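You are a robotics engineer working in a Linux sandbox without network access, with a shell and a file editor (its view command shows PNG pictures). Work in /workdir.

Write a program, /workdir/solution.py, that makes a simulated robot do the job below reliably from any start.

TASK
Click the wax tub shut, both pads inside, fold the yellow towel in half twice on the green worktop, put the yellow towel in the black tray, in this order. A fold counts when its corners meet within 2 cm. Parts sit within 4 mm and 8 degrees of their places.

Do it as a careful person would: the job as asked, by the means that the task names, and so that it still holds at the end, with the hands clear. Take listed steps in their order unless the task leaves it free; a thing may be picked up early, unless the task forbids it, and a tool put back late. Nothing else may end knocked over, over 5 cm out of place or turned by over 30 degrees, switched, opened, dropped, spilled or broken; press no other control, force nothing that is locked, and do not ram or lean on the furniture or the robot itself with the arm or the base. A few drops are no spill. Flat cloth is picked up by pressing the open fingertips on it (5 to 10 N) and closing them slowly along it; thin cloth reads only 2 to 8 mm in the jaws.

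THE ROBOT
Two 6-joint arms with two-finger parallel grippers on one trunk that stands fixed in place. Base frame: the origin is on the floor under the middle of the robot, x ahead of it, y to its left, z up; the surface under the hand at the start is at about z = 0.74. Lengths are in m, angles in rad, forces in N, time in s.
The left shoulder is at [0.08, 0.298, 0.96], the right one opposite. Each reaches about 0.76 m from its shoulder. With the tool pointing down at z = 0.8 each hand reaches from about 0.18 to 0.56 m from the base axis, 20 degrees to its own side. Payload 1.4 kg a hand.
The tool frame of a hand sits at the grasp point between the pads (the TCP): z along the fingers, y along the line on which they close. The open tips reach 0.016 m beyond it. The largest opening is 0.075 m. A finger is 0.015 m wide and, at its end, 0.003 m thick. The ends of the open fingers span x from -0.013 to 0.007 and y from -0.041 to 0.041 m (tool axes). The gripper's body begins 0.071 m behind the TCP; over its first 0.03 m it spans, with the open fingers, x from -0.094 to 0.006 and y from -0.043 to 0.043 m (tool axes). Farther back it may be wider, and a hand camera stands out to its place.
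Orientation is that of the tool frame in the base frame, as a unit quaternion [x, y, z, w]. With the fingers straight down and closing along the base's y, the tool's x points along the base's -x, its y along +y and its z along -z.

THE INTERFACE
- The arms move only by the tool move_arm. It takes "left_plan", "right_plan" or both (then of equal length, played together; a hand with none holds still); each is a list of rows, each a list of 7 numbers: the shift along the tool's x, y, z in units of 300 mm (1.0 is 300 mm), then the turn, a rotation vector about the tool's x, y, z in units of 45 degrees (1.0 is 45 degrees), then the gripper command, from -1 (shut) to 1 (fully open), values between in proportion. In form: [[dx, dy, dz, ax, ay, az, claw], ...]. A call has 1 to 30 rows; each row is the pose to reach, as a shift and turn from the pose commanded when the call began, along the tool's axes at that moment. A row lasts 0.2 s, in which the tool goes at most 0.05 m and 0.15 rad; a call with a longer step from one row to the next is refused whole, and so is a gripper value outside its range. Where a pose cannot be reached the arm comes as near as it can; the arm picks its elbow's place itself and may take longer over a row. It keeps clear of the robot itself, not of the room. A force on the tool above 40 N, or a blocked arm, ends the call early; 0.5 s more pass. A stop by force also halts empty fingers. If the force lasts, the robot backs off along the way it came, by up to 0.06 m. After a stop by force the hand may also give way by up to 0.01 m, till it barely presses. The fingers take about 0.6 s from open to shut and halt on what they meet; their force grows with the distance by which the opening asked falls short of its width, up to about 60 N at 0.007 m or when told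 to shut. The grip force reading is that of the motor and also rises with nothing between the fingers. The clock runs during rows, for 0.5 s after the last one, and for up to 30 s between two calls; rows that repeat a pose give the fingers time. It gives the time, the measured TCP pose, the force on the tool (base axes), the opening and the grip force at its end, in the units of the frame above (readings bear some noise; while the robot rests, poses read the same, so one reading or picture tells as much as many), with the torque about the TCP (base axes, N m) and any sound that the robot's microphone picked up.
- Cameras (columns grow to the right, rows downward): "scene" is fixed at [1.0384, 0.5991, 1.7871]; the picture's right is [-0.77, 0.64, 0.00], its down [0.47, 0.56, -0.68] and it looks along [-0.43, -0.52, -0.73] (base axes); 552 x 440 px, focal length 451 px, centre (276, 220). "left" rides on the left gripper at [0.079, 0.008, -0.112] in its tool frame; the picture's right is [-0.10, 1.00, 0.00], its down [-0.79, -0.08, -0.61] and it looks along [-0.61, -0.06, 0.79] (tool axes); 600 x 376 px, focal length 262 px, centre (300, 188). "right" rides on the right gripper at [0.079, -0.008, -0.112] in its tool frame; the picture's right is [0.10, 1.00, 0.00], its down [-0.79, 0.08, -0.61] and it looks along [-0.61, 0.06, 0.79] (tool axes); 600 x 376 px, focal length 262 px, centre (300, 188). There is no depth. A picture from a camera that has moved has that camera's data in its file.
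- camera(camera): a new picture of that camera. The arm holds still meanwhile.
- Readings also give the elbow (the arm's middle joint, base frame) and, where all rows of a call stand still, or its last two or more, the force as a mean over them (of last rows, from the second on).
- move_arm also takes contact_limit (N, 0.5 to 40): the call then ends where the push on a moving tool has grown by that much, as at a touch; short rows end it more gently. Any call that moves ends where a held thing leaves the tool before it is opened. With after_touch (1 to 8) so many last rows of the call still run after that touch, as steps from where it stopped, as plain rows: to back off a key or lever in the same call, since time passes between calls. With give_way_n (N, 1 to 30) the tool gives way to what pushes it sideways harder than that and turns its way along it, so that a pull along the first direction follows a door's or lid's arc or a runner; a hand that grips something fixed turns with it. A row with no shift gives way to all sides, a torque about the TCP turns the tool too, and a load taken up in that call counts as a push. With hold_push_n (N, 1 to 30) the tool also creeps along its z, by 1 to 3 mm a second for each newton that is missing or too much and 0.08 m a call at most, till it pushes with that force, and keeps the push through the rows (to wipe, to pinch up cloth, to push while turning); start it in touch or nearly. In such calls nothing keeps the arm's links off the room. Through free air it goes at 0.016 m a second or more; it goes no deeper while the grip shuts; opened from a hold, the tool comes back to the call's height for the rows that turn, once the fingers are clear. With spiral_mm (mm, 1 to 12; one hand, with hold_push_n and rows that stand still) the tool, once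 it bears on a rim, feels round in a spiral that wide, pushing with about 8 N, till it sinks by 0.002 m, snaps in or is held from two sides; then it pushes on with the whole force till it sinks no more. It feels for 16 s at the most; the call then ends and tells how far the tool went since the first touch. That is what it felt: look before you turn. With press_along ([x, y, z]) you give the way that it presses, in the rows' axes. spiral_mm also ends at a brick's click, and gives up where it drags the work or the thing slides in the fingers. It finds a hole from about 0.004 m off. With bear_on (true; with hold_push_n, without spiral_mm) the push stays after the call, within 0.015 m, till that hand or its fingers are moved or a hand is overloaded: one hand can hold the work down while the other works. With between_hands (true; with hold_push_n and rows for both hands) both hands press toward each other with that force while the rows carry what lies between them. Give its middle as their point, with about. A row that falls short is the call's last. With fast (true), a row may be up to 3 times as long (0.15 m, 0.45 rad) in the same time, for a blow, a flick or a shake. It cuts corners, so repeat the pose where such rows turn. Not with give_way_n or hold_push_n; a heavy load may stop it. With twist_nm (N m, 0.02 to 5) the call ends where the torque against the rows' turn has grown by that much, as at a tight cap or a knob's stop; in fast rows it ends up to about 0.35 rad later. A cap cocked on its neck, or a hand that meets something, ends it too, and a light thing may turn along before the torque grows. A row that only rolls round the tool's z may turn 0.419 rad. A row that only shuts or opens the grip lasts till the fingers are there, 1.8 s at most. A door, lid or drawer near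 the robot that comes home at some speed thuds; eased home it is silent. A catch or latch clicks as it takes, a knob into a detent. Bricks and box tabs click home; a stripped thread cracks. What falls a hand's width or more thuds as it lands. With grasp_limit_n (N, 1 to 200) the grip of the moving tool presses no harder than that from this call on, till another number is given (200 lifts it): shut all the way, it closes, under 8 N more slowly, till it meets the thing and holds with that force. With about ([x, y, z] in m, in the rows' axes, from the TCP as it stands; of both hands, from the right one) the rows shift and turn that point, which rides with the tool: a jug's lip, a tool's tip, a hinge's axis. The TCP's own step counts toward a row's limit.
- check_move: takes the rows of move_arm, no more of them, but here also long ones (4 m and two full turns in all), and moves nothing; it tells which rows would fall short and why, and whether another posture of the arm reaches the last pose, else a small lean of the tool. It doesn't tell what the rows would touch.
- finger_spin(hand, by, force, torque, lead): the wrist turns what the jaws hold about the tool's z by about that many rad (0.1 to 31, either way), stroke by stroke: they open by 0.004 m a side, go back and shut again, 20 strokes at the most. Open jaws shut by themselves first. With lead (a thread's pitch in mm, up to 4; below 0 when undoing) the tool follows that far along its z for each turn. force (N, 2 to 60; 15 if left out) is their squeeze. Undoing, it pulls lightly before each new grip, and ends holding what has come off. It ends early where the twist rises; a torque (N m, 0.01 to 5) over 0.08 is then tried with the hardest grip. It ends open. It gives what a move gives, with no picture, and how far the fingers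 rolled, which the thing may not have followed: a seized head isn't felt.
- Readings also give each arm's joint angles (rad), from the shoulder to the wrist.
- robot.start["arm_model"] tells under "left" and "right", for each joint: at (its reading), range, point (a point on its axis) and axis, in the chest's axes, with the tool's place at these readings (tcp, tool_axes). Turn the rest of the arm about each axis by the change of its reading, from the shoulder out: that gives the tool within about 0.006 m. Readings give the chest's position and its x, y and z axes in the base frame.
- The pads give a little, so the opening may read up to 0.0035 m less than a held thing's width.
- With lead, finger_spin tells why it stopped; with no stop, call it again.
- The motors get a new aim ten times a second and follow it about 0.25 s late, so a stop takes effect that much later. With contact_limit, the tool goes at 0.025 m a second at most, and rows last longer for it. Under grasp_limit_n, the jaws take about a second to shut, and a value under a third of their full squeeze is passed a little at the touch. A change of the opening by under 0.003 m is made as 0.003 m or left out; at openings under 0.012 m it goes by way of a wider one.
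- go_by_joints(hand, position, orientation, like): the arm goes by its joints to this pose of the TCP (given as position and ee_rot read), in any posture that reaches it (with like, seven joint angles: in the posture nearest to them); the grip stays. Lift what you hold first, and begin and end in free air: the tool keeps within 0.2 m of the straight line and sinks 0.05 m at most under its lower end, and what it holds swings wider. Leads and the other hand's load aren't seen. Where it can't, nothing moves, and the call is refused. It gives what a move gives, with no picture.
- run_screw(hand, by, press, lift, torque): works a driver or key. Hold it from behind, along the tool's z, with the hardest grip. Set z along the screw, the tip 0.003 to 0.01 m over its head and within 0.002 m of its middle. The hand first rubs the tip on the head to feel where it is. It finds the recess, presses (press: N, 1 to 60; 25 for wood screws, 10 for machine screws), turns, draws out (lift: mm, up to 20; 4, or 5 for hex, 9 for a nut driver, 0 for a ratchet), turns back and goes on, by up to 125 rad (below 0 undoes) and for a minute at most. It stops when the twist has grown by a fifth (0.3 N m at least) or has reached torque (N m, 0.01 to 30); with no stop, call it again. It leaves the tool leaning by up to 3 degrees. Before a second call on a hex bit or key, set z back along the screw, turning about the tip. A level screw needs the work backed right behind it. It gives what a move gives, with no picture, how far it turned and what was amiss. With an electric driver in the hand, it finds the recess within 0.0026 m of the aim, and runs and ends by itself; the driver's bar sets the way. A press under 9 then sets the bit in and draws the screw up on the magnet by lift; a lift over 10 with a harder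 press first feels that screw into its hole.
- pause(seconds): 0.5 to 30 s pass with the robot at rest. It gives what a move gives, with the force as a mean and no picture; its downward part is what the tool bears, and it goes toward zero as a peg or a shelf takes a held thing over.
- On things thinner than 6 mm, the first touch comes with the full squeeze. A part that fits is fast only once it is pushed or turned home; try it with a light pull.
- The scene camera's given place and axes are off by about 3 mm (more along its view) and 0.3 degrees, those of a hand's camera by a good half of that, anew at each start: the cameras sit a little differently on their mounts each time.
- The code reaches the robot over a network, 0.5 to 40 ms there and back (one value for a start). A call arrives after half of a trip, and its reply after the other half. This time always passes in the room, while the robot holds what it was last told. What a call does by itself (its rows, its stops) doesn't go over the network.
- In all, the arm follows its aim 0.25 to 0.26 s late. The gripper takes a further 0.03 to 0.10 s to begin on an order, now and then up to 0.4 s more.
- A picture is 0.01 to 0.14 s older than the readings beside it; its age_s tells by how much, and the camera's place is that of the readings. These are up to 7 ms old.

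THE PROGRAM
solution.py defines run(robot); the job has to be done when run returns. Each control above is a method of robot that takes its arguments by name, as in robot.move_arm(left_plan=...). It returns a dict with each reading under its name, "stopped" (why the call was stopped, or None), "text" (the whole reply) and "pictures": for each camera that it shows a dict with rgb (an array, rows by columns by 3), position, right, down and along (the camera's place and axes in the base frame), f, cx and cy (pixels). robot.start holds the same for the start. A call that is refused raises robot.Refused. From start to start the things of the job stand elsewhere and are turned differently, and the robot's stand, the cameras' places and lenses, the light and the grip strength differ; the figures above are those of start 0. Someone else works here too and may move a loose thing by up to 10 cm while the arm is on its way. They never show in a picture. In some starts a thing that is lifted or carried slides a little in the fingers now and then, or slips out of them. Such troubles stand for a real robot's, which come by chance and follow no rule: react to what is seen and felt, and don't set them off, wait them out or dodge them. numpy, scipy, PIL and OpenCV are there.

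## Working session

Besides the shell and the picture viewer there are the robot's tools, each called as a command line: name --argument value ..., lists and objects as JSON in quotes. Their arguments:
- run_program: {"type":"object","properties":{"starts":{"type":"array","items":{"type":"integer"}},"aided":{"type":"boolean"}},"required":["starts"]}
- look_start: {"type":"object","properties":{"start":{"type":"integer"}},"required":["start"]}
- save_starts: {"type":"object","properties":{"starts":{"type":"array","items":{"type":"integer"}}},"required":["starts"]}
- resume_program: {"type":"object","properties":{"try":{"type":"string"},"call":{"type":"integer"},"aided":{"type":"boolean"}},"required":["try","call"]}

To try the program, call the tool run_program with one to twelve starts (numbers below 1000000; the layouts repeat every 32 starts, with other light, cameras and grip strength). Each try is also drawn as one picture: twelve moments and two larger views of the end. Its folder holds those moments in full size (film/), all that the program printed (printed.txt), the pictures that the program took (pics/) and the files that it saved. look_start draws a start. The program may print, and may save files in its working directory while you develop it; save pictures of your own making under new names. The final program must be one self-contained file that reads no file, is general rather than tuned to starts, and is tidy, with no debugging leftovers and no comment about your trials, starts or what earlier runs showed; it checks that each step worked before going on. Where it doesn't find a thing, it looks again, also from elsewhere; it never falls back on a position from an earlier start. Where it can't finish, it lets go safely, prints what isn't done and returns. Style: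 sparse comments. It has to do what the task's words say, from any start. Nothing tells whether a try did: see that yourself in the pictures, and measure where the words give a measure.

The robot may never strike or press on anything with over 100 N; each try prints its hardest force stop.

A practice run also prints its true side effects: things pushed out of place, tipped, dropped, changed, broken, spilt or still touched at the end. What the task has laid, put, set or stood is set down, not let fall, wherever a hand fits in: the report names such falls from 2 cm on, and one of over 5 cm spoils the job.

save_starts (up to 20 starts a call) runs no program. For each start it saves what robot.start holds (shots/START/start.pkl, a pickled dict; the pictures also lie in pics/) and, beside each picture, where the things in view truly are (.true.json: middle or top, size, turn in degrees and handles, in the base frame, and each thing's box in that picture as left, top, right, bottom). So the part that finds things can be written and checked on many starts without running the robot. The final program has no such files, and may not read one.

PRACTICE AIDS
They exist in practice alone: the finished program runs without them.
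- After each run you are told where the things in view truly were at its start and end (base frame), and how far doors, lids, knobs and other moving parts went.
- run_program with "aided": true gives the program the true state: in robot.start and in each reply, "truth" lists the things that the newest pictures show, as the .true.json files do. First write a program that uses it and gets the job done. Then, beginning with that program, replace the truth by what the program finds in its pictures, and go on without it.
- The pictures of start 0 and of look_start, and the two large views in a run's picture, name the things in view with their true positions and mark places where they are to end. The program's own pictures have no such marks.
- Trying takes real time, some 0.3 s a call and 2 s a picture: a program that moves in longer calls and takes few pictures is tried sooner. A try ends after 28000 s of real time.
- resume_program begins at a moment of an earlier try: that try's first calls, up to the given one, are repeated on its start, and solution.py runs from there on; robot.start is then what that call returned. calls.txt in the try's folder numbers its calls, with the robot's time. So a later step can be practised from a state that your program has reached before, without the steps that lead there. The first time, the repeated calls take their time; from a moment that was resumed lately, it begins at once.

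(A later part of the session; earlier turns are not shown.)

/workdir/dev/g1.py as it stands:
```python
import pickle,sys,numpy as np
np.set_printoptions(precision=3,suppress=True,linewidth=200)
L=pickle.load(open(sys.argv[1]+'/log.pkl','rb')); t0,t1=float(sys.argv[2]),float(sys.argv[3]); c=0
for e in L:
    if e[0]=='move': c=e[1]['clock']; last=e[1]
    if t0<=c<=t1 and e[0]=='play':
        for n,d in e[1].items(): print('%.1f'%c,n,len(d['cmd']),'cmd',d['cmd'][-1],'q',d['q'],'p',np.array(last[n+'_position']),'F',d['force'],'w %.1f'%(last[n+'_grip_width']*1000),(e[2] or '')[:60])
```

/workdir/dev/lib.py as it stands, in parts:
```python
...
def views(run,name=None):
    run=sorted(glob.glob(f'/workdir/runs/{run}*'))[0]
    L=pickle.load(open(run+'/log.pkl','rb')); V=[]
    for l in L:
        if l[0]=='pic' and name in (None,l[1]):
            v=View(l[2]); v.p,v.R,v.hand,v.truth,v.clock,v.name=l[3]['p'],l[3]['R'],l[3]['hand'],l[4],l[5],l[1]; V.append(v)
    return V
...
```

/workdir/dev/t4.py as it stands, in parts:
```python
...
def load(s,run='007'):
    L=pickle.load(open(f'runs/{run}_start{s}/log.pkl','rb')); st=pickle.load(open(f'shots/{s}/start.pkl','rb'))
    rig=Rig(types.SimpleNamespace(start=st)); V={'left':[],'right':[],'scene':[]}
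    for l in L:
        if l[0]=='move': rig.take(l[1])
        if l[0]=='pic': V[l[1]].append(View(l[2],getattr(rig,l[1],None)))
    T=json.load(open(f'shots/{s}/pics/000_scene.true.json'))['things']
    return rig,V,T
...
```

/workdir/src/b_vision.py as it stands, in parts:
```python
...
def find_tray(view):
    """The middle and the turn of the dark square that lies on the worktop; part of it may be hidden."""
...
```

```bash
cd /workdir; cat src/b_vision.py
```

```text
def chroma(rgb):
    f = np.log(np.maximum(rgb, 0) + 8.0)
    return np.stack([f[..., 0] - f[..., 1], f[..., 2] - f[..., 1], f[..., 1]], -1)


def is_colour(kind, tone):
    """tone: log red/green, log blue/green and log brightness, each less that of the worktop."""
    r, b, light = tone[..., 0], tone[..., 1], tone[..., 2]
    if kind == "green":
        return (np.abs(r) < 0.16) & (np.abs(b) < 0.14)
    if kind == "pad":
        return (r > 0.64) & (b < 0.05)
    if kind == "towel":
        return (r > 0.22) & (r < 0.64) & (b < -0.15) & (light > -0.7)
    if kind == "lid":
        return (r > 0.14) & (r < 0.5) & (b > 0.02) & (b < 0.35) & (light > -0.65)
    if kind == "white":
        return is_colour("lid", tone) & (light > 0.15)
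    if kind == "tub":
        return (b - r > 0.42) & (b > 0.15)
    return (r > 0.1) & (r < 0.6) & (b > 0.03) & (light < -0.65)


class View:
    """One picture, with its camera's corrected pose."""

    def __init__(self, picture, arm=None, scene_fix=np.zeros(6)):
        self.rgb = picture["rgb"].astype(np.float32)
        self.f, self.centre = picture["f"], np.array([picture["cx"], picture["cy"]]) - 0.5
        self.arm = arm
        p = np.array(picture["position"], float)
        R = Rotation.from_matrix(np.c_[picture["right"], picture["down"], picture["along"]]).as_matrix()
        if arm:
            hand_p, hand_R, _ = arm.chain(arm.motor)
            self.q, p, R = arm.q, hand_R.T @ (p - hand_p) - TIP, hand_R.T @ R
        self.mount = (p, R)
        self.aim(scene_fix)
        tone = chroma(cv2.GaussianBlur(self.rgb, (0, 0), 0.8))
        greenish = tone[(tone[..., 0] < -0.08) & (tone[..., 1] < -0.05) & (tone[..., 2] > 3.9)]
        self.green = np.median(greenish, 0) if len(greenish) > 300 else np.array([-0.3, -0.2, 4.8])
        self.tone = tone - self.green

    def aim(self, scene_fix):
        p, R = self.mount
        if self.arm:
            hand_p, hand_R, _ = self.arm.fk(self.q)
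            self.p, self.R = hand_p + hand_R @ p, hand_R @ R
        else:
            self.p, self.R = p + scene_fix[:3], rot(scene_fix[3:]) @ R

    def pixel(self, points):
        d = (np.asarray(points) - self.p) @ self.R
        return self.centre + self.f * d[..., :2] / np.maximum(d[..., 2:], 1e-3)

    def ray(self, pixels):
        d = (np.asarray(pixels, float) - self.centre) / self.f
        return np.concatenate([d, np.ones_like(d[..., :1])], -1) @ self.R.T

    def place(self, pixels, z):
        d = self.ray(pixels)
        return self.p + d * (z - self.p[2]) / np.minimum(d[..., 2:], -1e-3)

    def mask(self, kind):
        return is_colour(kind, self.tone).astype(np.uint8)

    def bare(self, shape):
        """The share of a shape in the picture that shows only worktop or towel."""
        tone = self.tone[shape > 0]
        return np.mean(is_colour("green", tone) | is_colour("towel", tone)) if len(tone) > 30 else 0.0

    def towel_mask(self):
        """Yellow patches within the arms' range; wood is redder and darker."""
        mask = cv2.morphologyEx(self.mask("towel"), cv2.MORPH_OPEN, np.ones((3, 3), np.uint8))
        count, labels, stats, middles = cv2.connectedComponentsWithStats(mask)
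        keep = np.zeros(count, np.uint8)
        for i in range(1, count):
            if stats[i, cv2.CC_STAT_AREA] > 200:
                x, y, _ = self.place(middles[i], TABLE)
                r, b, light = np.median(self.tone[labels == i], 0)
                keep[i] = 0.1 < x < 0.8 and abs(y) < 0.65 and b < -0.27 and light > -0.25 and r < 0.58
        return keep[labels]

    def edges(self, pixels, normals, reach, accept):
        """The strongest colour step along each normal whose two sides pass accept(inner, outer)."""
        t = np.arange(-reach - 3, reach + 3.01, 0.5)
        side = np.c_[-normals[:, 1], normals[:, 0]]
        profile = 0
        for k in (-1, 0, 1):
            uv = (pixels[:, None] + t[None, :, None] * normals[:, None] + k * side[:, None]).astype(np.float32)
            profile = profile + cv2.remap(self.rgb, uv[..., 0], uv[..., 1], cv2.INTER_LINEAR,
                                          borderMode=cv2.BORDER_REPLICATE) / 3
        m = np.arange(6, len(t) - 6)
        inner = (profile[:, m - 3] + profile[:, m - 4] + profile[:, m - 5]) / 3
        outer = (profile[:, m + 3] + profile[:, m + 4] + profile[:, m + 5]) / 3
        size = np.linalg.norm(outer - inner, axis=2) + 1e-6
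        change = (outer - inner) / size[..., None]
        strength = ((profile[:, m + 1] - profile[:, m - 1]) * change).sum(2)
        strength *= accept(chroma(inner) - self.green, chroma(outer) - self.green)
        i, k = np.arange(len(pixels)), strength.argmax(1)
        around = profile[i[:, None], m[k][:, None] + np.arange(-4, 5)] - inner[i, k][:, None]
        share = np.clip((around * change[i, k][:, None]).sum(2) / size[i, k][:, None], 0, 1)
        found = pixels + (t[m[k]] + 0.5 * (4.5 - share.sum(1)))[:, None] * normals
        inside = np.all((found > 3) & (found < np.array(self.rgb.shape[1::-1]) - 4), axis=1)
        return found, (strength[i, k] > 2) & inside

    def border(self, mask, accept, reach=2):
        """Sub-pixel points on a mask's outline, and their outward normals."""
        lines = [c[:, 0] for c in cv2.findContours(mask, cv2.RETR_EXTERNAL, cv2.CHAIN_APPROX_NONE)[0]]
        if not lines:
            return np.zeros((0, 2)), np.zeros((0, 2))
        along = np.vstack([np.roll(c, -3, 0) - np.roll(c, 3, 0) for c in lines]).astype(float)
        normals = np.c_[-along[:, 1], along[:, 0]] / np.maximum(np.linalg.norm(along, axis=1), 1e-6)[:, None]
        found, good = self.edges(np.vstack(lines).astype(float), normals, reach, accept)
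        return found[good], normals[good]

    def outline(self, mask, inside, z):
        """Places at height z where a mask's patches meet the bare worktop, and their outward normals."""
        found, normals = self.border(mask, lambda a, b: inside(a) & is_colour("green", b))
        u, v = np.clip((found + 6 * normals).round().astype(int), 0, np.array(mask.shape[::-1]) - 1).T
        bare = is_colour("green", self.tone[v, u])
        found, normals = found[bare], normals[bare]
        places = self.place(found, z)
        out = np.cross(self.place(found + np.c_[-normals[:, 1], normals[:, 0]], z) - places, UP)
        out *= np.sign((out * (self.place(found + normals, z) - places)).sum(1))[:, None]
        return places, out / np.maximum(np.linalg.norm(out, axis=1), 1e-9)[:, None]

    def towel_border(self, z=CLOTH):
        return self.outline(self.towel_mask(), lambda tone: is_colour("towel", tone), z)


def fit_line(points, normal, scale):
    """Robust line n . p = d through points, starting from a normal."""
    d = np.median(points @ normal)
    for width in (4, 3, 2, 1, 1):
        weight = 1 / (1 + ((points @ normal - d) / (scale * width)) ** 2) ** 2
        middle = np.average(points, 0, weight)
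        spread = ((points - middle) * weight[:, None]).T @ (points - middle)
        best = np.linalg.eigh(spread[:2, :2])[1][:, 0]
        normal = at(best * np.sign(best @ normal[:2]), 0)
        d = middle @ normal
    return normal, d


def find_corner(border, guess, normals, span=0.07, slack=0.025):
    """The corner near guess whose two edges face along normals; also the edges' true normals."""
    places, out = border
    for _ in range(2):
        lines = []
        for n, other in (normals, normals[::-1]):
            offset = places - guess
            near = (out @ n > 0.85) & (np.abs(offset @ n) < slack) & (offset @ other < slack) & (offset @ other > -span)
            if near.sum() < 6 or np.ptp(places[near] @ other) < 0.012:
                return None
            lines.append(fit_line(places[near], n, 0.001))
        normals = [line[0] for line in lines]
        if abs(normals[0] @ normals[1]) > 0.5:
            return None
        guess = at(np.linalg.solve(np.array(normals)[:, :2], [line[1] for line in lines]), places[0, 2])
        slack = 0.008
    return guess, normals


def edge_line(border, point, normal, half=0.06, slack=0.03):
    """The stretch of outline near a point that faces along normal: its point abreast of that one, and its normal."""
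    places, out = border
    along = np.cross(UP, normal)
    for slack in (slack, 0.006):
        offset = places - point
        near = (out @ normal > 0.85) & (np.abs(offset @ normal) < slack) & (np.abs(offset @ along) < half)
        if near.sum() < 10 or np.ptp(places[near] @ along) < 0.015:
            return None
        found, d = fit_line(places[near], normal, 0.001)
        point = point + normal * (d - point @ found) / (normal @ found)
    return point, found


def rounded_edge(view, point, normal, radius, half, slack):
    """The outermost place, abreast of a point, of a rounded edge of the towel; its outline is where sight grazes it."""
    found = edge_line(view.towel_border(TABLE + radius), at(point, TABLE + radius), normal, half, slack)
    if not found:
        return None
    sight = view.p - found[0]
    return found[0] - normal * radius * (np.hypot(sight @ normal, sight[2]) / sight[2] - 1)


def towel_corners(view, z=CLOTH):
    """Near left, near right, far right and far left corner."""
    border = view.towel_border(z)
    places = border[0]
    places = places[(places[:, 0] > 0.1) & (places[:, 0] < 1.0) & (np.abs(places[:, 1]) < 0.7)]
    if len(places) < 60:
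        return None
    middle, size, angle = cv2.minAreaRect((places[:, :2] * 1000).astype(np.float32))
    box = np.c_[cv2.boxPoints((middle, size, angle)) / 1000, np.full(4, z)]
    yaw = (np.radians(angle) + np.pi / 4) % (np.pi / 2) - np.pi / 4
    ahead, left = way(yaw), way(yaw + np.pi / 2)
    corners = []
    for a, b in ((-ahead, left), (-ahead, -left), (ahead, -left), (ahead, left)):
        guess = box[np.argmax(box @ (a + b))]
        found = find_corner(border, guess, [a, b], span=0.12)
        corners.append(found[0] if found else guess)
    return np.array(corners)


def towel_axes(corners):
    left = unit(at(corners[0] + corners[3] - corners[1] - corners[2], 0))
    return np.cross(left, UP), left


def worktop_edge(view):
    """The x of the worktop's near edge."""
    labels, stats = cv2.connectedComponentsWithStats(cv2.erode(view.mask("green"), np.ones((3, 3), np.uint8)))[1:3]
    v, u = np.nonzero(labels == 1 + np.argmax(stats[1:, cv2.CC_STAT_AREA]))
    return np.percentile(view.place(np.c_[u, v], TABLE)[:, 0], 0.3) - 0.005


def gaps(kind, foot, frame, origin, rays):
    """By how much each ray misses a round thing; zero on its silhouette."""
    o, d = (origin - foot) @ frame, rays @ frame
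    slope = d[..., :2] / np.minimum(d[..., 2:], -1e-3)
    nearest = o[2] - (slope @ o[:2]) / np.maximum((slope ** 2).sum(-1), 1e-9)
    return np.min([np.linalg.norm(o[:2] + slope * (np.clip(nearest, low, high) - o[2])[..., None], axis=-1) - radius
                   for radius, low, high in SHAPES[kind]], axis=0)


def silhouette(view, kind, foot, frame=np.eye(3)):
    mask = np.zeros(view.rgb.shape[:2], np.uint8)
    ring = np.array([way(a) for a in np.linspace(0, 2 * np.pi, 48)])
    for radius, low, high in SHAPES[kind]:
        points = foot + np.vstack([ring * radius + UP * low, ring * radius + UP * high]) @ frame.T
        if np.all((points - view.p) @ view.R[:, 2] > 0.03):
            cv2.fillConvexPoly(mask, cv2.convexHull((view.pixel(points) * 16).astype(np.int32)), 1, shift=4)
    return mask


def fit_round(view, kind, foot, frame=np.eye(3), height=1e-4, reach=8, close=False):
    """Fits a round thing's foot, whose height may be off by so much. Returns it and the share of its outline seen."""
    def accept(inner, outer):
        if kind == "mouth":
            return (outer[..., 1] - outer[..., 0] > 0.4) & (inner[..., 1] - inner[..., 0] < outer[..., 1] - outer[..., 0] - 0.15)
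        ground = is_colour("green", outer) | is_colour("towel", outer)
        if kind == "tub" and not close:
            return ground & ~is_colour("green", inner) & ~is_colour("towel", inner) & ~is_colour("pad", inner)
        if kind != "tub" and close:
            ground = (~is_colour(kind, outer) | (outer[..., 2] < inner[..., 2] - 0.2)) & ~is_colour("dark", outer)
        return ground & is_colour(kind, inner)

    guess, share = foot, 0.0
    for reach in (reach, reach // 2, 2):
        mask = silhouette(view, kind, foot, frame)
        rays = view.ray(view.border(mask, accept, reach)[0])
        if len(rays) < 12:
            return foot, 0.0
        pixel = norm(foot - view.p) / view.f

        def misfit(x):
            return np.r_[gaps(kind, x, frame, view.p, rays) / pixel, (x - guess) @ frame[:, 2] / height]

        fit = least_squares(misfit, foot, loss=robust(len(rays), reach / 4), x_scale=1e-3)
        foot = fit.x
        share = (np.abs(fit.fun[:-1]) < 1.2).sum() / (3.2 * np.sqrt(mask.sum()))
    return foot, share


def robust(count, scale):
    """Cauchy loss on the first count residuals, squares on the rest."""
    def loss(z):
        k = np.where(np.arange(len(z)) < count, 1 / scale ** 2, 1e-9)
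        return np.array([np.log1p(k * z) / k, 1 / (1 + k * z), -k / (1 + k * z) ** 2])
    return loss


def find_round(view, kind):
    """The feet of all such things that stand in plain view, the clearest first."""
    mask = cv2.morphologyEx(view.mask("white" if kind == "lid" else kind), cv2.MORPH_OPEN, np.ones((2, 2), np.uint8))
    if kind == "tub":
        mask = cv2.morphologyEx(mask, cv2.MORPH_CLOSE, np.ones((5, 5), np.uint8))
    stats, middles = cv2.connectedComponentsWithStats(mask)[2:]
    found = []
    for i in 1 + np.flatnonzero(stats[1:, cv2.CC_STAT_AREA] > 15):
        foot = at(view.place(middles[i], TABLE + 0.6 * SHAPES[kind][0][2]), TABLE)
        if not (0.1 < foot[0] < 1.0 and abs(foot[1]) < 0.75):
            continue
        area = silhouette(view, kind, foot).sum()
        if (0.06 if kind == "tub" else 0.25) * area < stats[i, cv2.CC_STAT_AREA] < 2.3 * area:
            foot, share = fit_round(view, kind, foot, reach=int(np.clip(0.35 * np.sqrt(area), 4, 24)))
            found.append((share, foot))
    feet = []
    for share, foot in sorted(found, key=lambda item: -item[0]):
        if share > 0.35 and all(norm(foot - other) > 0.035 for other in feet):
            feet.append(foot)
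    return feet


def filling(view, tub):
    """The height of the topmost pad's face in the open tub (0 without one), and how well a level pad fits the view."""
    v, u = np.nonzero(silhouette(view, "mouth", tub))
    orange = view.mask("pad")[v, u] > 0
    fits = [(1 - orange.mean(), 0.0)]
    for z in np.arange(0.037, 0.071, 0.002):
        places = view.place(np.c_[u, v], tub[2] + z)[:, :2] - tub[:2]
        for shift in [np.zeros(2)] + [0.0017 * way(a)[:2] for a in np.arange(8) * np.pi / 4]:
            fits.append((np.mean((np.linalg.norm(places - shift, axis=1) < 0.0228) == orange), z))
    return max(fits)[::-1]


def calibrate(rig, views, corners):
    """Fits the arms' joint offsets and the scene camera's pose so that all views agree. Returns each arm's agreeing sightings."""
    spread = np.array([0.007, 0.007, 0.009, 0.06, 0.03, 0.03, 0.0025, 0.0025, 0.0025])
    marks = [("corner", corner) for corner in corners]
    marks += [(kind, foot) for kind in KINDS for foot in find_round(views[0], kind)]
    prior = np.r_[spread, spread, [0.004] * 3, [0.006] * 3, np.full(2 * len(marks), 0.1)]
    upright = np.array([0.0, 0.25, 1.6, 1.3, 1.57, 0.0])

    def apply(x):
        for arm, part in zip(rig.arms, (x[:9], x[9:18])):
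            arm.offsets = part[:6]
            arm.shift = part[6:] + arm.chain(upright)[0] - arm.chain(upright + part[:6])[0]
        rig.scene_fix = x[18:24]
        for view in views:
            view.aim(rig.scene_fix)
        return np.array([place for _, place in marks]) + np.c_[x[24:].reshape(-1, 2), np.zeros(len(marks))]

    def misfit(x):
        places = apply(x)
        return np.concatenate([(view.pixel(places[i]) - pixel) * weight for view, i, pixel, weight in seen] + [x / prior])

    x = np.zeros(len(prior))
    for slack in (0.06, 0.02, 0.012):
        places, seen = apply(x), []
        ahead, left = unit(places[3] - places[0]), unit(places[0] - places[1])
        for view in views:
            border = view.towel_border()
            for i, normals in enumerate(([-ahead, left], [-ahead, -left], [ahead, -left], [ahead, left])):
                found = find_corner(border, places[i], normals, 0.06 + slack, slack)
                if found:
                    blur = np.hypot(0.5, 0.002 * view.f / norm(found[0] - view.p))
                    seen.append((view, i, view.pixel(found[0]), 1 / blur))
            for kind in KINDS if slack < 0.05 else ():
                for foot in find_round(view, kind):
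                    seen += [(view, i, view.pixel(foot), 1.5) for i in range(4, len(marks))
                             if marks[i][0] == kind and norm(foot - places[i]) < slack]
        x = least_squares(misfit, x, loss=robust(2 * len(seen), slack * 150), x_scale=prior, max_nfev=15).x
    errors = np.linalg.norm(misfit(x)[:2 * len(seen)].reshape(-1, 2), axis=1)
    return [int(sum(view.arm is arm and error < 2.5 for (view, *_), error in zip(seen, errors))) for arm in rig.arms]


def find_tray(view):
    """The middle and the turn of the dark square that lies on the worktop; part of it may be hidden."""
    mask = cv2.morphologyEx(view.mask("dark"), cv2.MORPH_OPEN, np.ones((3, 3), np.uint8))
    places, out = view.outline(mask, lambda tone: tone[..., 2] < -0.5, TABLE)
    # On the sides that face away from the camera the outline is the rim's.
    sight = view.p - places
    places = places + sight * (TRAY_RIM / sight[:, 2] * ((sight * out).sum(1) < 0))[:, None]
    near = (places[:, 0] > 0.1) & (places[:, 0] < 0.85) & (places[:, 1] > -0.85) & (places[:, 1] < 0.1)
    places, out, best = places[near], out[near], (0, None)
    for turn in np.radians(np.arange(-44, 45)):
        middle, votes = np.array([0, 0, TABLE]), 1
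        for axis in (way(turn), way(turn + np.pi / 2)):
            side = np.abs(out @ axis) > 0.85
            guesses = places[side] @ axis - np.sign(out[side] @ axis) * TRAY / 2
            agree = np.exp(-((guesses[:, None] - guesses) / 0.006) ** 2)
            votes *= agree.sum(1).max(initial=0)
            if votes:
                middle = middle + axis * np.average(guesses, weights=agree[agree.sum(1).argmax()])
        if votes > best[0]:
            best = (votes, (middle, turn))
    pixels = TRAY * view.f / norm(best[1][0] - view.p) if best[0] else 1
    return best[1] if best[0] > 0.1 * pixels ** 2 else None


def beside(tray, p):
    """How far a place lies to the left of the tray."""
    middle, turn = tray
    return (p - middle) @ way(turn + np.pi / 2) - TRAY / 2
```

```bash
cd /workdir; cat src/c_tub.py src/e_survey.py
```

```text
def hand_points(opening):
    """A rough shell of the fingers, the gripper's body and the camera, from the fingertips in tool axes."""
    points = [(x, side * (opening / 2 + y), -0.076 * t)
              for t in np.linspace(0, 1, 8) for side in (-1, 1)
              for x, y in ((0.008 - 0.016 * t, 0.0), (-0.012 - 0.06 * t, 0.0), (-0.03 * t, 0.004 + 0.036 * t))]
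    points += [(x, y, -0.087) for x in (-0.096, -0.06, -0.03, 0.004) for y in (-0.06, -0.03, 0, 0.03, 0.06)]
    points += [(0.077 + x, y, -0.128 + z) for x in (-0.02, 0.02) for y in (-0.025, 0, 0.025) for z in (-0.02, 0.02)]
    return np.array(points)


def clearance(p, R, opening, things):
    """The least distance between the hand and round things, given as (kind, foot)."""
    points = p + hand_points(opening) @ R.T
    least = 1.0
    for kind, foot in things:
        radius, _, top = SHAPES[kind][0]
        across = np.linalg.norm(points[:, :2] - foot[:2], axis=1) - radius - 0.002
        least = min(least, np.maximum(across, points[:, 2] - foot[2] - top - 0.004).min())
    return least


def hides(view, tub, foot):
    """Whether a place is seen within the tub's outline, as its label and contents are."""
    u, v = view.pixel(foot + UP * 0.008).round().astype(int)
    mask = silhouette(view, "tub", tub)
    return 0 <= v < mask.shape[0] and 0 <= u < mask.shape[1] and bool(mask[v, u])


class Tub:
    """The left hand puts the pads into the tub and presses the lid on."""

    TILTS = np.radians([0, 5, -5, 10, -10, 15, -15, 20, -20, 25, -25, 30, 35, 40, 45, 48])

    def __init__(self, rig):
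        self.rig, self.arm = rig, rig.left
        self.things = []
        self.tilt = 0.0
        self.level = TABLE
        self.carried = None

    def others(self, foot):
        return [(kind, other) for kind, other in self.things if norm(other[:2] - foot[:2]) > 0.02]

    def known(self, kind):
        return [foot for name, foot in self.things if name == kind]

    def note(self, view, kinds=KINDS):
        """Updates the list of things by a view; what it should show but doesn't is struck off."""
        for kind in kinds:
            feet = find_round(view, kind)
            if kind != "tub":
                feet = [foot for foot in feet if not any(hides(view, tub, foot) for tub in self.known("tub"))]
            for foot in self.known(kind):
                gone = view.bare(silhouette(view, kind, foot)) > 0.6
                if not gone and all(norm(foot - new) > 0.035 for new in feet):
                    feet.append(foot)
            self.things = [item for item in self.things if item[0] != kind]
            self.things += [(kind, foot) for foot in feet[:2 if kind == "pad" else 1]]

    def look(self, arm=None):
        view = self.rig.look(arm)
        self.note(view, [kind for kind in KINDS[::-1] if not (self.carried and self.carried[0] == kind)])
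        return view

    def postures(self, p, tilts):
        """The orientations in which the hand gets to p and the air above it: upright, clear and unstretched ones first."""
        options, arm, others = [], self.arm, self.others(p)
        for turn in np.radians([0, 20, -20, 40, -40, 60, -60, 80, -80, 100, -100]):
            for tilt in tilts:
                R = facing(arm.bearing(p) + turn, tilt)
                room = min(clearance(p, R, OPEN, others), 0.015)
                if room > -0.004 and (p - 0.13 * R[:, 2])[0] > 0.23:
                    options.append((0.002 * abs(turn) + 0.0005 * norm(rotvec(arm.R.T @ R)) + 0.02 * abs(tilt) - room, False, tilt, R))
        while options:
            options.sort(key=lambda option: -option[0])
            cost, rated, tilt, R = options.pop()
            if not rated:
                bend = arm.bend(p, R)
                options += [(cost + 0.012 * max(0.95 - bend, 0), True, tilt, R)] if bend else []
            elif self.rig.allows(arm, [(at(p, max(CARRY, p[2] + 0.04)), R), (p, R)]):
                yield R, tilt

    def travel(self, p, R, **options):
        arm = self.arm
        high = max(CARRY, p[2])
        path = [(at(arm.p, high), arm.R)] if arm.p[2] < high - 0.015 else []
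        if norm(rotvec(arm.R.T @ R)) > 2.3:
            # The short way round might lead past the wrist's stop.
            midway = at(arm.p + p + 0.3 * (arm.base - p), 2 * high) / 2
            path.append((midway, facing(arm.bearing(midway), self.tilt)))
        return self.rig.move({arm: path + [(at(p, high), R)] + ([(p, R)] if p[2] < high else [])}, **options)

    def nearest(self, kind, p):
        """The nearest thing of a kind; if none is known, it is sought from several places."""
        for place in (None, (0.3, 0.3), (0.42, 0.15), (0.38, 0.48), (0.26, 0.1), (0.26, 0.5), (0.47, 0.3)):
            if self.known(kind):
                return min(self.known(kind), key=lambda foot: norm(foot[:2] - p[:2]))
            if place:
                self.travel(at(place, 0.95), facing(self.arm.bearing(place), 0.3 * (place[0] > 0.35)), hold=2)
                self.look(self.arm)
            self.look()
        raise Trouble(f"the {kind} can't be found")

    def hover(self, kind, foot, tilts):
        """Goes above a thing, following it if it is moved. Returns its foot, the hand's orientation and the view."""
        rig, arm = self.rig, self.arm
        for _ in range(8):
            R, self.tilt = next(self.postures(foot + UP * RIM * (kind == "tub"), tilts), (None, self.tilt))
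            if R is None:
                raise Again(f"the {kind} is out of reach")
            p = at(foot, CARRY)
            if self.carried:
                # The camera has to see past what is carried.
                beyond = p + np.cross(R[:, 1], UP) * np.clip(0.03 - 0.09 * self.tilt, 0, 0.04)
                p = next((q for q in (beyond, (p + beyond) / 2) if rig.allows(arm, [(q, R)])), p)
            self.travel(p, R, opening=arm.opening if self.carried else OPEN, hold=2)
            view = self.look(arm)
            if self.carried:
                self.held(view)
            now, share = fit_round(view, kind, foot, height=1e-4 if self.carried else 0.004, reach=14)
            if share > 0.25 and norm(now[:2] - foot[:2]) < 0.012:
                return now, R, view
            self.look()
            foot = at(self.nearest(kind, foot), foot[2])
        raise Again(f"the {kind} isn't where it was seen")

    def held(self, view):
        """Where the carried thing's foot lies; it may have slid in the jaws."""
        arm = self.arm
        kind, offset, frame = self.carried
        if abs(arm.width - 2 * SHAPES[kind][0][0]) < 0.005:
            for reach in (4, 14):
                foot, share = fit_round(view, kind, arm.p + arm.R @ offset, arm.R @ frame, 0.004, reach, close=True)
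                debug('held', kind, mm(foot), round(share, 2), mm(arm.R.T @ (foot - arm.p)), true_foot(self.rig, kind, foot))
                if share > 0.62:
                    self.carried = (kind, arm.R.T @ (foot - arm.p), frame)
                    return foot
        raise Again(f"the {kind} has slipped")

    def pick(self, kind, foot, tilts):
        """Feels for the worktop round a thing, rises a little and takes it."""
        rig, arm = self.rig, self.arm
        foot, R, _ = self.hover(kind, foot, tilts)
        # A tilted finger's lowest corner lies beside its middle.
        lowest = UP * 0.005 * abs(np.sin(self.tilt))
        for height, step, slack in ((0.036, 0.03, 0.02), (0.026, 0.004, 0.005)):
            if clearance(foot, R, OPEN, self.others(foot)) < -0.006:
                raise Again("something is in the way")
            rig.move({arm: [(foot + UP * height + lowest, R)]}, step=step)
            now, share = fit_round(self.look(arm), kind, foot, height=0.004, reach=12)
            debug('pick', kind, mm(foot), mm(now), round(share, 2), true_foot(rig, kind, now), 'tilt', self.tilt)
            if share < 0.3 or norm(now[:2] - foot[:2]) > slack:
                raise Again(f"the {kind} has moved")
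            foot = now
        rig.move({arm: [(foot - UP * 0.004 + lowest, R)]}, step=0.008)
        floor = arm.p[2] - lowest[2]
        show(rig, 'floor %.1f' % mm(floor - foot[2]))
        if floor > foot[2] + 0.012:
            raise Again("a finger has landed on something")
        floor = min(floor, foot[2] + 0.007)
        grasp = at(foot, floor + GRIP_HEIGHT[kind]) + lowest * (kind == "lid")
        rig.move({arm: [(grasp, R)]}, step=0.004)
        rig.settle({arm: grasp}, across=0.002, height=0.0018)
        show(rig, 'settled %s' % mm(arm.p - grasp))
        self.carried = (kind, arm.R.T @ (at(foot, foot[2]) - arm.p), arm.R.T)
        rig.grip([arm], 0.0, grasp_limit_n=SQUEEZE[kind])
        self.things = self.others(foot)
        rig.move({arm: [(arm.p + UP * 0.025, R)]}, step=0.012)
        self.held(rig.look(arm))

    def let_go(self, opening=OPEN):
        arm = self.arm
        self.rig.grip([arm], opening, rows=1)
        self.carried = None
        if arm.p[2] < CARRY:
            self.rig.move({arm: [(at(arm.p, max(CARRY, arm.p[2] + 0.03)), arm.R)]}, step=0.015)

    def set_down(self):
        """Puts what the hand still holds on a bare place that it can reach at any tilt."""
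        rig, arm = self.rig, self.arm
        if not self.carried or arm.width < 0.01:
            return self.let_go()
        scene = self.look()
        green = scene.mask("green")
        ring = np.array([way(a) * r for a in np.arange(12) * np.pi / 6 for r in (0.015, 0.045)])
        places = [np.array([x, y, TABLE]) for x in np.arange(0.3, 0.53, 0.025) for y in np.arange(0.1, 0.56, 0.025)]
        for place in sorted(places, key=lambda p: norm(p[:2] - (0.38, 0.33))):
            u, v = np.clip(scene.pixel(place + ring).round().astype(int), 0, np.array(green.shape[::-1]) - 1).T
            if green[v, u].all() and all(norm(place - foot) > 0.085 for _, foot in self.things):
                R = next(self.postures(place, [self.tilt]), (None,))[0]
                if R is not None:
                    self.travel(place + UP * 0.03, R)
                    rig.move({arm: [(place - UP * ((R @ self.carried[1])[2] + 0.002), R)]}, step=0.006)
                    self.things.append((self.carried[0], place))
                    return self.let_go()
        raise Trouble("there is no bare place to set a thing down")

    def fetch(self, kind):
        """Takes a thing at a tilt that also suits the tub; if there is none, it is moved to a better place first."""
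        mouth = self.nearest("tub", self.arm.p) + UP * RIM
        foot = self.nearest(kind, mouth)
        tried = set()
        for _, tilt in self.postures(foot, self.TILTS[np.abs(self.TILTS - self.tilt) < np.radians(16)]):
            if tilt not in tried and any(self.postures(mouth, [tilt])):
                return self.pick(kind, foot, [tilt])
            tried.add(tilt)
        self.pick(kind, foot, self.TILTS)
        raise Again(f"the {kind} needs another grip")

    def inspect(self):
        """Looks into the tub with the empty hand, and presses a cocked pad down. Returns the number of pads in it."""
        rig, arm = self.rig, self.arm
        for _ in range(3):
            tub, R, view = self.hover("tub", self.nearest("tub", arm.p), self.TILTS)
            tub, share = fit_round(view, "mouth", tub, height=0.004, reach=5)
            top, fit = filling(view, tub)
            debug('inspect', mm(tub), round(share, 2), true_foot(rig, 'tub', tub), mm(top), round(fit, 2), [t['foot_top_z'] + [t['tilt']] for t in truth(rig, 'wax pad')])
            self.level = tub[2]
            if share > 0.7 and fit > 0.85 and top < 0.068:
                return int(top > 0.03) + int(top > 0.053)
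            rig.move({arm: [(tub + UP * (RIM + 0.025), R)]}, opening=0.0, hold=3)
            rig.move({arm: [(tub + UP * (RIM - 0.008), R)]}, step=0.006)
            self.let_go(0.0)
        raise Trouble("a pad is stuck in the tub's mouth")

    def enter(self, depth):
        """Lowers the carried thing onto the tub, to a depth below the rim. Returns how deep it has got."""
        rig, arm = self.rig, self.arm
        for _ in range(5):
            tub, R, view = self.hover("tub", at(self.nearest("tub", arm.p), self.level), [self.tilt])
            mouth, share = fit_round(view, "mouth", tub, height=0.002, reach=6)
            mouth = mouth if share > 0.4 else tub
            tub = fit_round(view, "tub", mouth, reach=4)[0]
            debug('align', mm(tub), mm(mouth), round(share, 2), true_foot(rig, 'tub', tub), 'tilt', self.tilt)
            mouth = mouth + UP * (RIM + 0.001)
            above = mouth + UP * 0.016 - R @ self.carried[1]
            rig.move({arm: [(above + UP * 0.008, R), (above, R)]}, step=0.012)
            view = rig.look(arm)
            self.held(view)
            now, share = fit_round(view, "tub", tub, reach=6)
            debug('align2', mm(now), round(share, 2), true_foot(rig, 'tub', tub))
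            if share > 0.2 and norm(now - tub) < 0.004:
                mouth += now - tub
                break
            if view.bare(silhouette(view, "tub", tub)) < 0.03:
                break
            self.look(arm)
        else:
            raise Again("the tub keeps moving")
        rig.settle({arm: mouth + UP * 0.006 - arm.R @ self.carried[1]}, across=0.003, height=0.0025)
        for _ in range(2):
            # The shoulder alone does the lowering, on an arc that is aimed at the mouth.
            arc = arm.fk(arm.q)[2][:3, 1]
            gap = (arm.p + arm.R @ self.carried[1] - mouth)[2]
            rig.settle({arm: mouth + arc * gap / arc[2] - arm.R @ self.carried[1]}, across=0.0006, height=0.01, tries=4)
        debug('align3', mm(self.held(rig.look(arm)) - mouth), true_foot(rig, 'tub', tub))
        rig.creep({arm: arm.motor + np.eye(6)[1] * ((gap + 0.003) / -arc[2] + arm.lag(arm.q))})
        debug('align4', mm(self.held(rig.look(arm)) - mouth), true_foot(rig, 'tub', tub))
        rig.settle({arm: mouth - UP * depth - arm.R @ self.carried[1]}, across=0.002, height=0.002, tries=3)
        show(rig, 'entered')
        return (mouth - self.held(rig.look(arm)))[2]

    def insert_pad(self):
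        for _ in range(3):
            if self.enter(0.006) > 0.0015:
                return self.let_go(0.056)
        raise Again("the pad doesn't go in")

    def cap(self):
        """Seats the lid and presses harder and harder till it snaps."""
        rig, arm = self.rig, self.arm
        for _ in range(3):
            if self.enter(0.01) > 0.005:
                rig.heard = ""
                for force in (8, 14, 20, 26, 32):
                    rig.play({arm: [(rig.bearing_on(arm, -force * UP), 0.0)] * 2})
                    show(rig, 'press %d' % force)
                    if "snap" in rig.heard or "click" in rig.heard:
                        rig.play({arm: [(arm.motor, 0.0)] * 2})
                        return self.let_go()
        raise Again("the lid doesn't snap on")

    def is_shut(self):
        view = self.rig.look(self.arm)
        tub = at(self.known("tub")[0], self.level)
        lid, share = fit_round(view, "lid", tub + UP * 0.052, height=0.004, reach=12, close=True)
        debug('shut', mm(lid - tub), share, true_foot(self.rig, 'lid', tub), true_foot(self.rig, 'tub', tub))
        return share > 0.6 and abs(lid[2] - tub[2] - 0.052) < 0.006

    def close(self, views):
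        for view in views:
            if view.arm is not self.rig.right:
                self.note(view, KINDS[::-1])
        why = ""
        for _ in range(14):
            try:
                if self.inspect() < 2:
                    self.fetch("pad")
                    self.insert_pad()
                else:
                    self.fetch("lid")
                    self.cap()
                    if not self.is_shut():
                        raise Trouble("the lid doesn't sit on the tub")
                    return
            except Again as again:
                why = str(again)
                debug('AGAIN', why)
                self.set_down()
                self.look()
        raise Trouble(why)


def survey(rig):
    """Views the worktop from several poses of each hand and calibrates the arms. Returns the views."""
    for _ in range(2):
        scene = rig.look()
        corners = towel_corners(scene)
        if corners is None:
            corners, scene = rig.seek(towel_corners, "towel"), rig.look()
        views = [scene] + [rig.look(arm) for arm in rig.arms]
        for ahead, aside, z, turn in ((0.02, 0.0, 0.97, 0.4), (0.1, 0.03, 0.9, 1.4), (0.0, 0.03, 0.87, -0.1)):
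            goals = {}
            for arm, corner in zip(rig.arms, corners):
                p, R = at(corner + [ahead, arm.side * aside, 0], z), facing(-arm.side * turn)
                p[0] = max(p[0], 0.28)
                while not arm.bend(p, R) and p[0] > 0.28:
                    p = p + 0.02 * unit(at(arm.base - p, 0))
                goals[arm] = [(p, R)]
            rig.move(goals, step=0.04, hold=2, opening=0.0)
            views += [rig.look(arm) for arm in rig.arms]
        counts = calibrate(rig, views, corners)
        debug('calibrated', counts, [np.degrees(a.offsets).round(1) for a in rig.arms])
        if min(counts) >= 6:
            return views
        rig.park(rig.arms)
    raise Trouble("the cameras don't agree on where things lie")
```

```bash
cd /workdir; ls runs | grep 039; sed -n '/MARK stow/,$p' runs/039_start155/debug.txt | cut -c1-260; cat runs/039_start155/printed.txt
```

```text
039_start132
039_start133
039_start137
039_start144
039_start145
039_start148
039_start150
039_start154
039_start155
039_start156
039_start157
039_start158
  82.0 MARK stow 76
  84.5 find [[348.7, -101.6], [354.6, -280.3], [565.0, -246.2], [523.6, -71.7]] [-0.8 33.5 -0.2 -2.2]
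  84.5    TOWEL  [[504, -74, 747], [517, -74, 743], [507, -76, 759], [510, -79, 743]] 0.774 0.27
  84.5 room 114.0
  87.4 approach right [ 476.  -258.2  756. ] [ 449.8 -265.   756. ]
  88.8 approach right [ 449.8 -265.   756. ] [ 451.7 -265.4  756. ]
  93.7 pressed | r tip [ 445.5 -236.   745.9] F [ 4.6  2.1 11.2] w 73.6 g 0
  98.6 shut | r tip [ 445.7 -226.9  750. ] F [ 2.1 -0.3  4.5] w 11.7 g 45
  99.9 lift | r tip [ 442.7 -226.4  777.6] F [ 0.4  0.  -2.4] w 11.6 g 45
  99.9    TOWEL lift [[502, -90, 747], [516, -90, 743], [504, -95, 760], [508, -94, 744]] 0.814 0.22
 106.1 TEXT ["right hand out of reach, approached as far as the arm can: row 20 (row 20: the arm would meet the robot's body; short by 0.017 m and 0.0 rad)"]
 106.8 TEXT ["right hand out of reach, approached as far as the arm can: row 1 (row 1: the arm would meet the robot's body; short by 0.02 m and 0.017 rad)"]
 107.6 TEXT ["right hand out of reach, approached as far as the arm can: row 1 (row 1: the arm would meet the robot's body; short by 0.019 m and 0.017 rad)"]
 107.6 AGAIN the hand is held up
 108.3 TEXT ["right hand out of reach, approached as far as the arm can: row 1 (row 1: the arm would meet the robot's body; short by 0.016 m and 0.035 rad)"]
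 110.5 TEXT ["right hand out of reach, approached as far as the arm can: row 1 (row 1: the arm would meet the robot's body; short by 0.024 m and 0.052 rad)"]
Not done: laying the towel in the tray (the towel, flat and square, can't be found).
```

View /workdir/runs/039_start155/film.png

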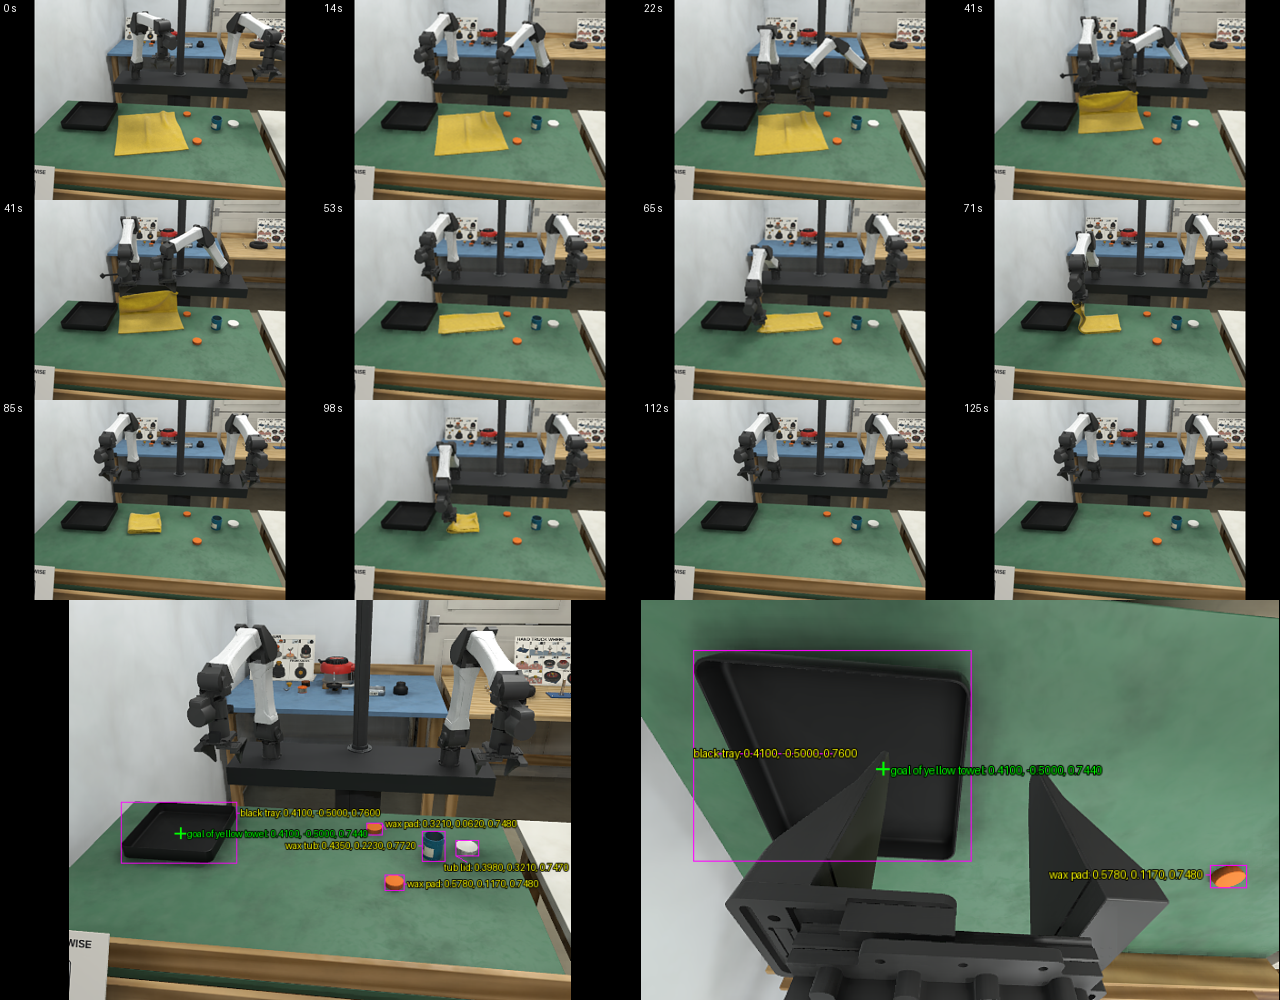

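```bash
cd /workdir; cat dev/lib.py; cat dev/rep.py | head -40; cat dev/pic.py; python3 dev/g1.py runs/039_start155 95 112
```

```text
import pickle,sys,json,time,types,glob
exec(open('/workdir/src/a_core.py').read()); exec(open('/workdir/src/b_vision.py').read())
np.set_printoptions(precision=1,suppress=True,linewidth=220)
KN={'wax tub':'tub','wax pad':'pad','tub lid':'lid'}
def mm(v): return np.round(np.asarray(v)*1000,1)
def views(run,name=None):
    run=sorted(glob.glob(f'/workdir/runs/{run}*'))[0]
    L=pickle.load(open(run+'/log.pkl','rb')); V=[]
    for l in L:
        if l[0]=='pic' and name in (None,l[1]):
            v=View(l[2]); v.p,v.R,v.hand,v.truth,v.clock,v.name=l[3]['p'],l[3]['R'],l[3]['hand'],l[4],l[5],l[1]; V.append(v)
    return V
def feet(v,kind): return [np.r_[t['centre'][:2],t['foot_top_z'][0]] for t in v.truth if KN.get(t['name'])==kind]
def overlay(v,centre,half,scale,sets):
    c=np.array(centre).astype(int); im=cv2.getRectSubPix(v.rgb.astype(np.uint8),(2*half+1,2*half+1),(float(c[0]),float(c[1])))
    im=cv2.resize(im,None,fx=scale,fy=scale,interpolation=cv2.INTER_CUBIC)
    for pts,col in sets:
        for u in pts: cv2.circle(im,tuple((((u-c+half)+.5)*scale-.5).round().astype(int).tolist()),1,col,-1)
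    return im
def sheet(ims,cols,name='/workdir/dev/v.png'):
    ims=ims+[ims[0]*0]*(-len(ims)%cols)
    cv2.imwrite(name,np.vstack([np.hstack(ims[i:i+cols]) for i in range(0,len(ims),cols)])[...,::-1])
def rings(v,kind,foot,frame=np.eye(3)):
    ring=np.array([way(a) for a in np.linspace(0,2*np.pi,60)])
    return v.pixel(foot+np.vstack([ring*r+UP*z for r,lo,hi in SHAPES[kind] for z in (lo,hi)])@frame.T)
import sys,glob,re
import numpy as np
for d in sorted(glob.glob('/workdir/runs/%s_*'%sys.argv[1])):
    L=open(d+('/debug.txt' if glob.glob(d+'/debug.txt') else '/printed.txt')).read().split('\n'); print('==',d.split('/')[-1], L[-2][:90] if len(L)>1 else '')
    num=lambda s:np.array([float(x) for x in s.split()])
    for i,l in enumerate(L):
        if re.search(r'AGAIN|STOP|Trouble|Error',l): print('  ',l[:110] if 'settled' not in l else l[:40])
        m=re.search(r'(align[4]) \[(.*?)\] TRUE \[(.*?)\]',l)
        if m:
            h=re.search(r'held (\w+) .*\] (\S+) \[.*TRUE \[(.*?)\] tilt (\d+)',L[i-1])
            if h: print('  ',l[:6],m[1],h[1],'est',num(m[2]),'true',num(h[3])-num(m[3])-[0,0,64],'tilt',h[4],'share',h[2])
        if 0 and ' align ' in l: print('  ',l[:6],'align',re.search(r'\] (\S+) TRUE',l)[1] if 'TRUE' in l else '',l[-24:].split('tilt')[-1][:6])
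# usage: pic.py run cam t1,t2,... [cols] [scale]
import sys,pickle,glob
import numpy as np, cv2
L=pickle.load(open(glob.glob('/workdir/runs/%s*'%sys.argv[1])[0]+'/log.pkl','rb')); ims=[]
sc=float(sys.argv[5]) if len(sys.argv)>5 else 1
for t in sys.argv[3].split(','):
    e=min([e for e in L if e[0]=='pic' and e[1]==sys.argv[2]],key=lambda e:abs(e[5]-float(t)))
    im=cv2.resize(e[2]['rgb'],None,fx=sc,fy=sc,interpolation=cv2.INTER_AREA if sc<1 else cv2.INTER_CUBIC).copy(); cv2.putText(im,'%.1f'%e[5],(3,14),0,.5,(255,0,255)); ims.append(im)
n=int(sys.argv[4]) if len(sys.argv)>4 else 2
ims+=[ims[0]*0]*(-len(ims)%n)
cv2.imwrite('/workdir/dev/v.png',np.vstack([np.hstack(ims[i:i+n]) for i in range(0,len(ims),n)])[...,::-1])
97.7 right 16 cmd [ 0.097  0.911  1.567  0.7    1.453 -0.013] q [0.098 0.845 1.54  0.731 1.389 0.   ] p [ 0.447 -0.232  0.76 ] F [ 0.3 -0.2 14.5] w 12.6 
98.6 right 2 cmd [0.098 0.845 1.54  0.731 1.389 0.   ] q [0.099 0.834 1.534 0.737 1.375 0.   ] p [ 0.449 -0.229  0.765] F [ 2.1 -0.3  4.5] w 11.7 
99.9 right 4 cmd [ 0.098  0.753  1.493  0.834  1.376 -0.   ] q [ 0.098  0.776  1.519  0.818  1.37  -0.   ] p [ 0.446 -0.229  0.793] F [ 0.4  0.  -2.4] w 11.6 
101.5 right 5 cmd [ 0.063  0.69   1.424  0.969  1.429 -0.036] q [ 0.069  0.717  1.447  0.957  1.412 -0.028] p [ 0.449 -0.248  0.833] F [-0.6  0.6 -2.1] w 11.6 
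106.1 right 37 cmd [-1.334  0.142  2.275  0.887  1.583 -1.32 ] q [-0.435 -0.162  2.592  0.734  1.427 -0.463] p [ 0.187 -0.354  0.834] F [ 5.1  1.  -1.4] w 11.6 out of reach
106.8 right 14 cmd [-1.334  0.142  2.275  0.887  1.583 -1.32 ] q [-0.434 -0.162  2.592  0.734  1.427 -0.464] p [ 0.187 -0.354  0.834] F [ 5.2  0.9 -0.4] w 11.6 out of reach
107.6 right 14 cmd [-1.334  0.142  2.275  0.887  1.583 -1.32 ] q [-0.434 -0.163  2.593  0.734  1.427 -0.464] p [ 0.187 -0.354  0.834] F [ 5.   0.3 -0.6] w 11.6 out of reach
108.3 right 6 cmd [-0.417  0.119  2.696  0.385  1.448 -0.403] q [-0.434 -0.163  2.593  0.734  1.427 -0.464] p [ 0.187 -0.354  0.834] F [ 4.8  0.2 -1.1] w 11.6 out of reach
109.8 right 3 cmd [-0.434 -0.163  2.593  0.734  1.427 -0.464] q [-0.44  -0.163  2.6    0.769  1.443 -0.464] p [ 0.175 -0.353  0.834] F [ 2.17 -0.28 -0.41] w 74.5 
110.5 right 2 cmd [-0.457 -0.255  2.543  0.885  1.441 -0.424] q [-0.441 -0.169  2.6    0.78   1.444 -0.464] p [ 0.174 -0.352  0.836] F [ 1.8 -0.2 -0.9] w 74.5 out of reach
```

```bash
cd /workdir; cat > dev/t1.py <<'E'
exec(open('/workdir/dev/lib.py').read())
np.set_printoptions(precision=3)
V=views('039_start155')
for v in V:
    if v.clock>80: print(round(v.clock,1),v.name,find_tray(v))
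E
python3 dev/t1.py; python3 dev/pic.py 039_start155 scene 84,101.5 2 1.3
```

```text
82.0 right (array([ 0.627, -0.109,  0.74 ]), np.float64(-0.4537856055185257))
82.0 scene (array([ 0.085, -0.509,  0.74 ]), np.float64(0.017453292519943295))
84.5 scene (array([ 0.085, -0.509,  0.74 ]), np.float64(0.017453292519943295))
84.5 scene (array([ 0.085, -0.509,  0.74 ]), np.float64(0.017453292519943295))
87.4 right (array([ 0.618, -0.206,  0.74 ]), np.float64(-0.5585053606381855))
88.8 right (array([ 0.739, -0.528,  0.74 ]), np.float64(-0.05235987755982989))
99.9 right (array([ 0.817, -0.228,  0.74 ]), np.float64(-0.3839724354387525))
101.5 scene (array([ 0.085, -0.509,  0.74 ]), np.float64(0.017453292519943295))
112.3 scene (array([ 0.085, -0.509,  0.74 ]), np.float64(0.017453292519943295))
112.3 scene (array([ 0.085, -0.509,  0.74 ]), np.float64(0.017453292519943295))
112.3 scene (array([ 0.085, -0.509,  0.74 ]), np.float64(0.017453292519943295))
113.7 right (array([ 0.409, -0.504,  0.74 ]), np.float64(0.0))
117.6 right (array([ 0.405, -0.51 ,  0.74 ]), np.float64(0.0))
122.7 left (array([ 0.403, -0.506,  0.74 ]), np.float64(0.017453292519943295))
```

View /workdir/dev/v.png

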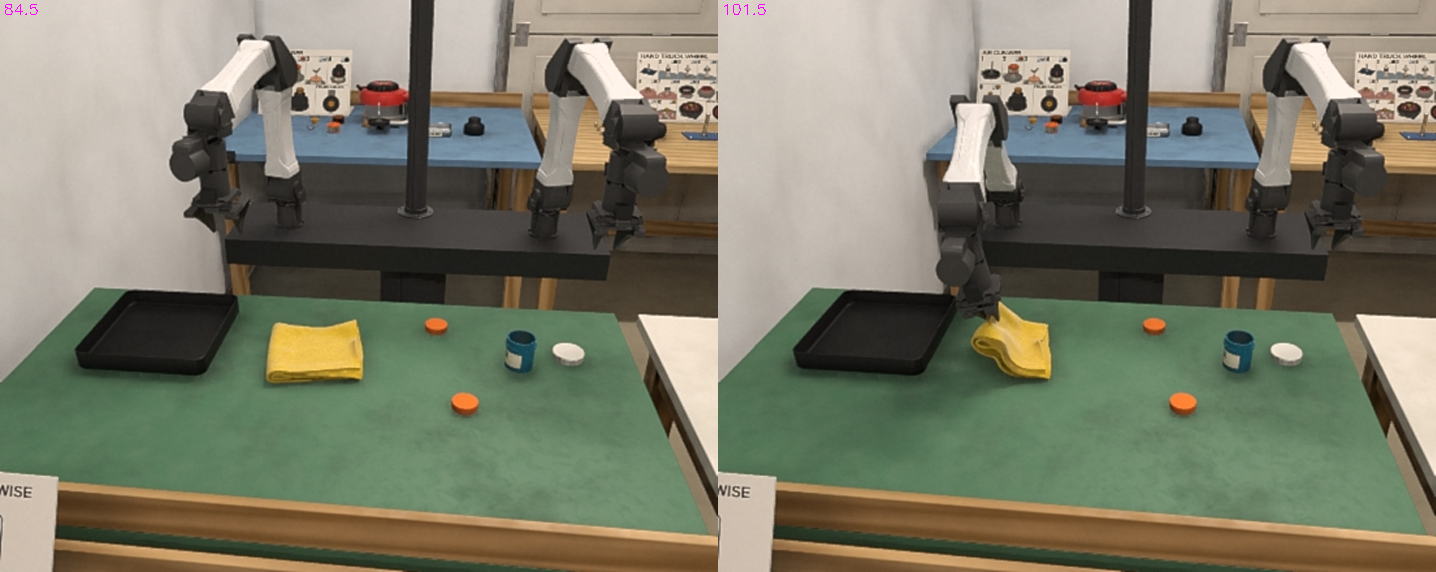

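```bash
cd /workdir; ls shots | wc -l; ls runs | awk -F_ '{print $1}' | sort | uniq -c | tail -15; du -sh runs; nproc; python3 - <<'E'
import pickle
L=pickle.load(open('/workdir/runs/039_start155/log.pkl','rb'))
for l in L:
    if l[0]=='pic':
        print([t for t in l[4] if 'tray' in t['name']]); break
E
ls shots/0 shots/0/pics
```

```text
32
      1 025
      1 026
      1 027
      1 028
      8 029
      1 030
      1 031
      1 032
      1 033
     12 034
      8 035
     12 036
      1 037
     12 038
     12 039
6.4G	runs
2
[{'name': 'black tray', 'top': [0.41, -0.5, 0.744], 'size': [0.248, 0.248], 'yaw': -90.0}, {'name': 'red tray', 'centre': [0.31, 0.76, 0.753], 'size': [0.18, 0.09, 0.026], 'yaw': -90.0, 'tilt': 0, 'foot_top_z': [0.74, 0.766]}]
shots/0:
pics
start.pkl

shots/0/pics:
000_left.json
000_left.png
000_left.true.json
000_right.json
000_right.png
000_right.true.json
000_scene.json
000_scene.png
000_scene.true.json
```

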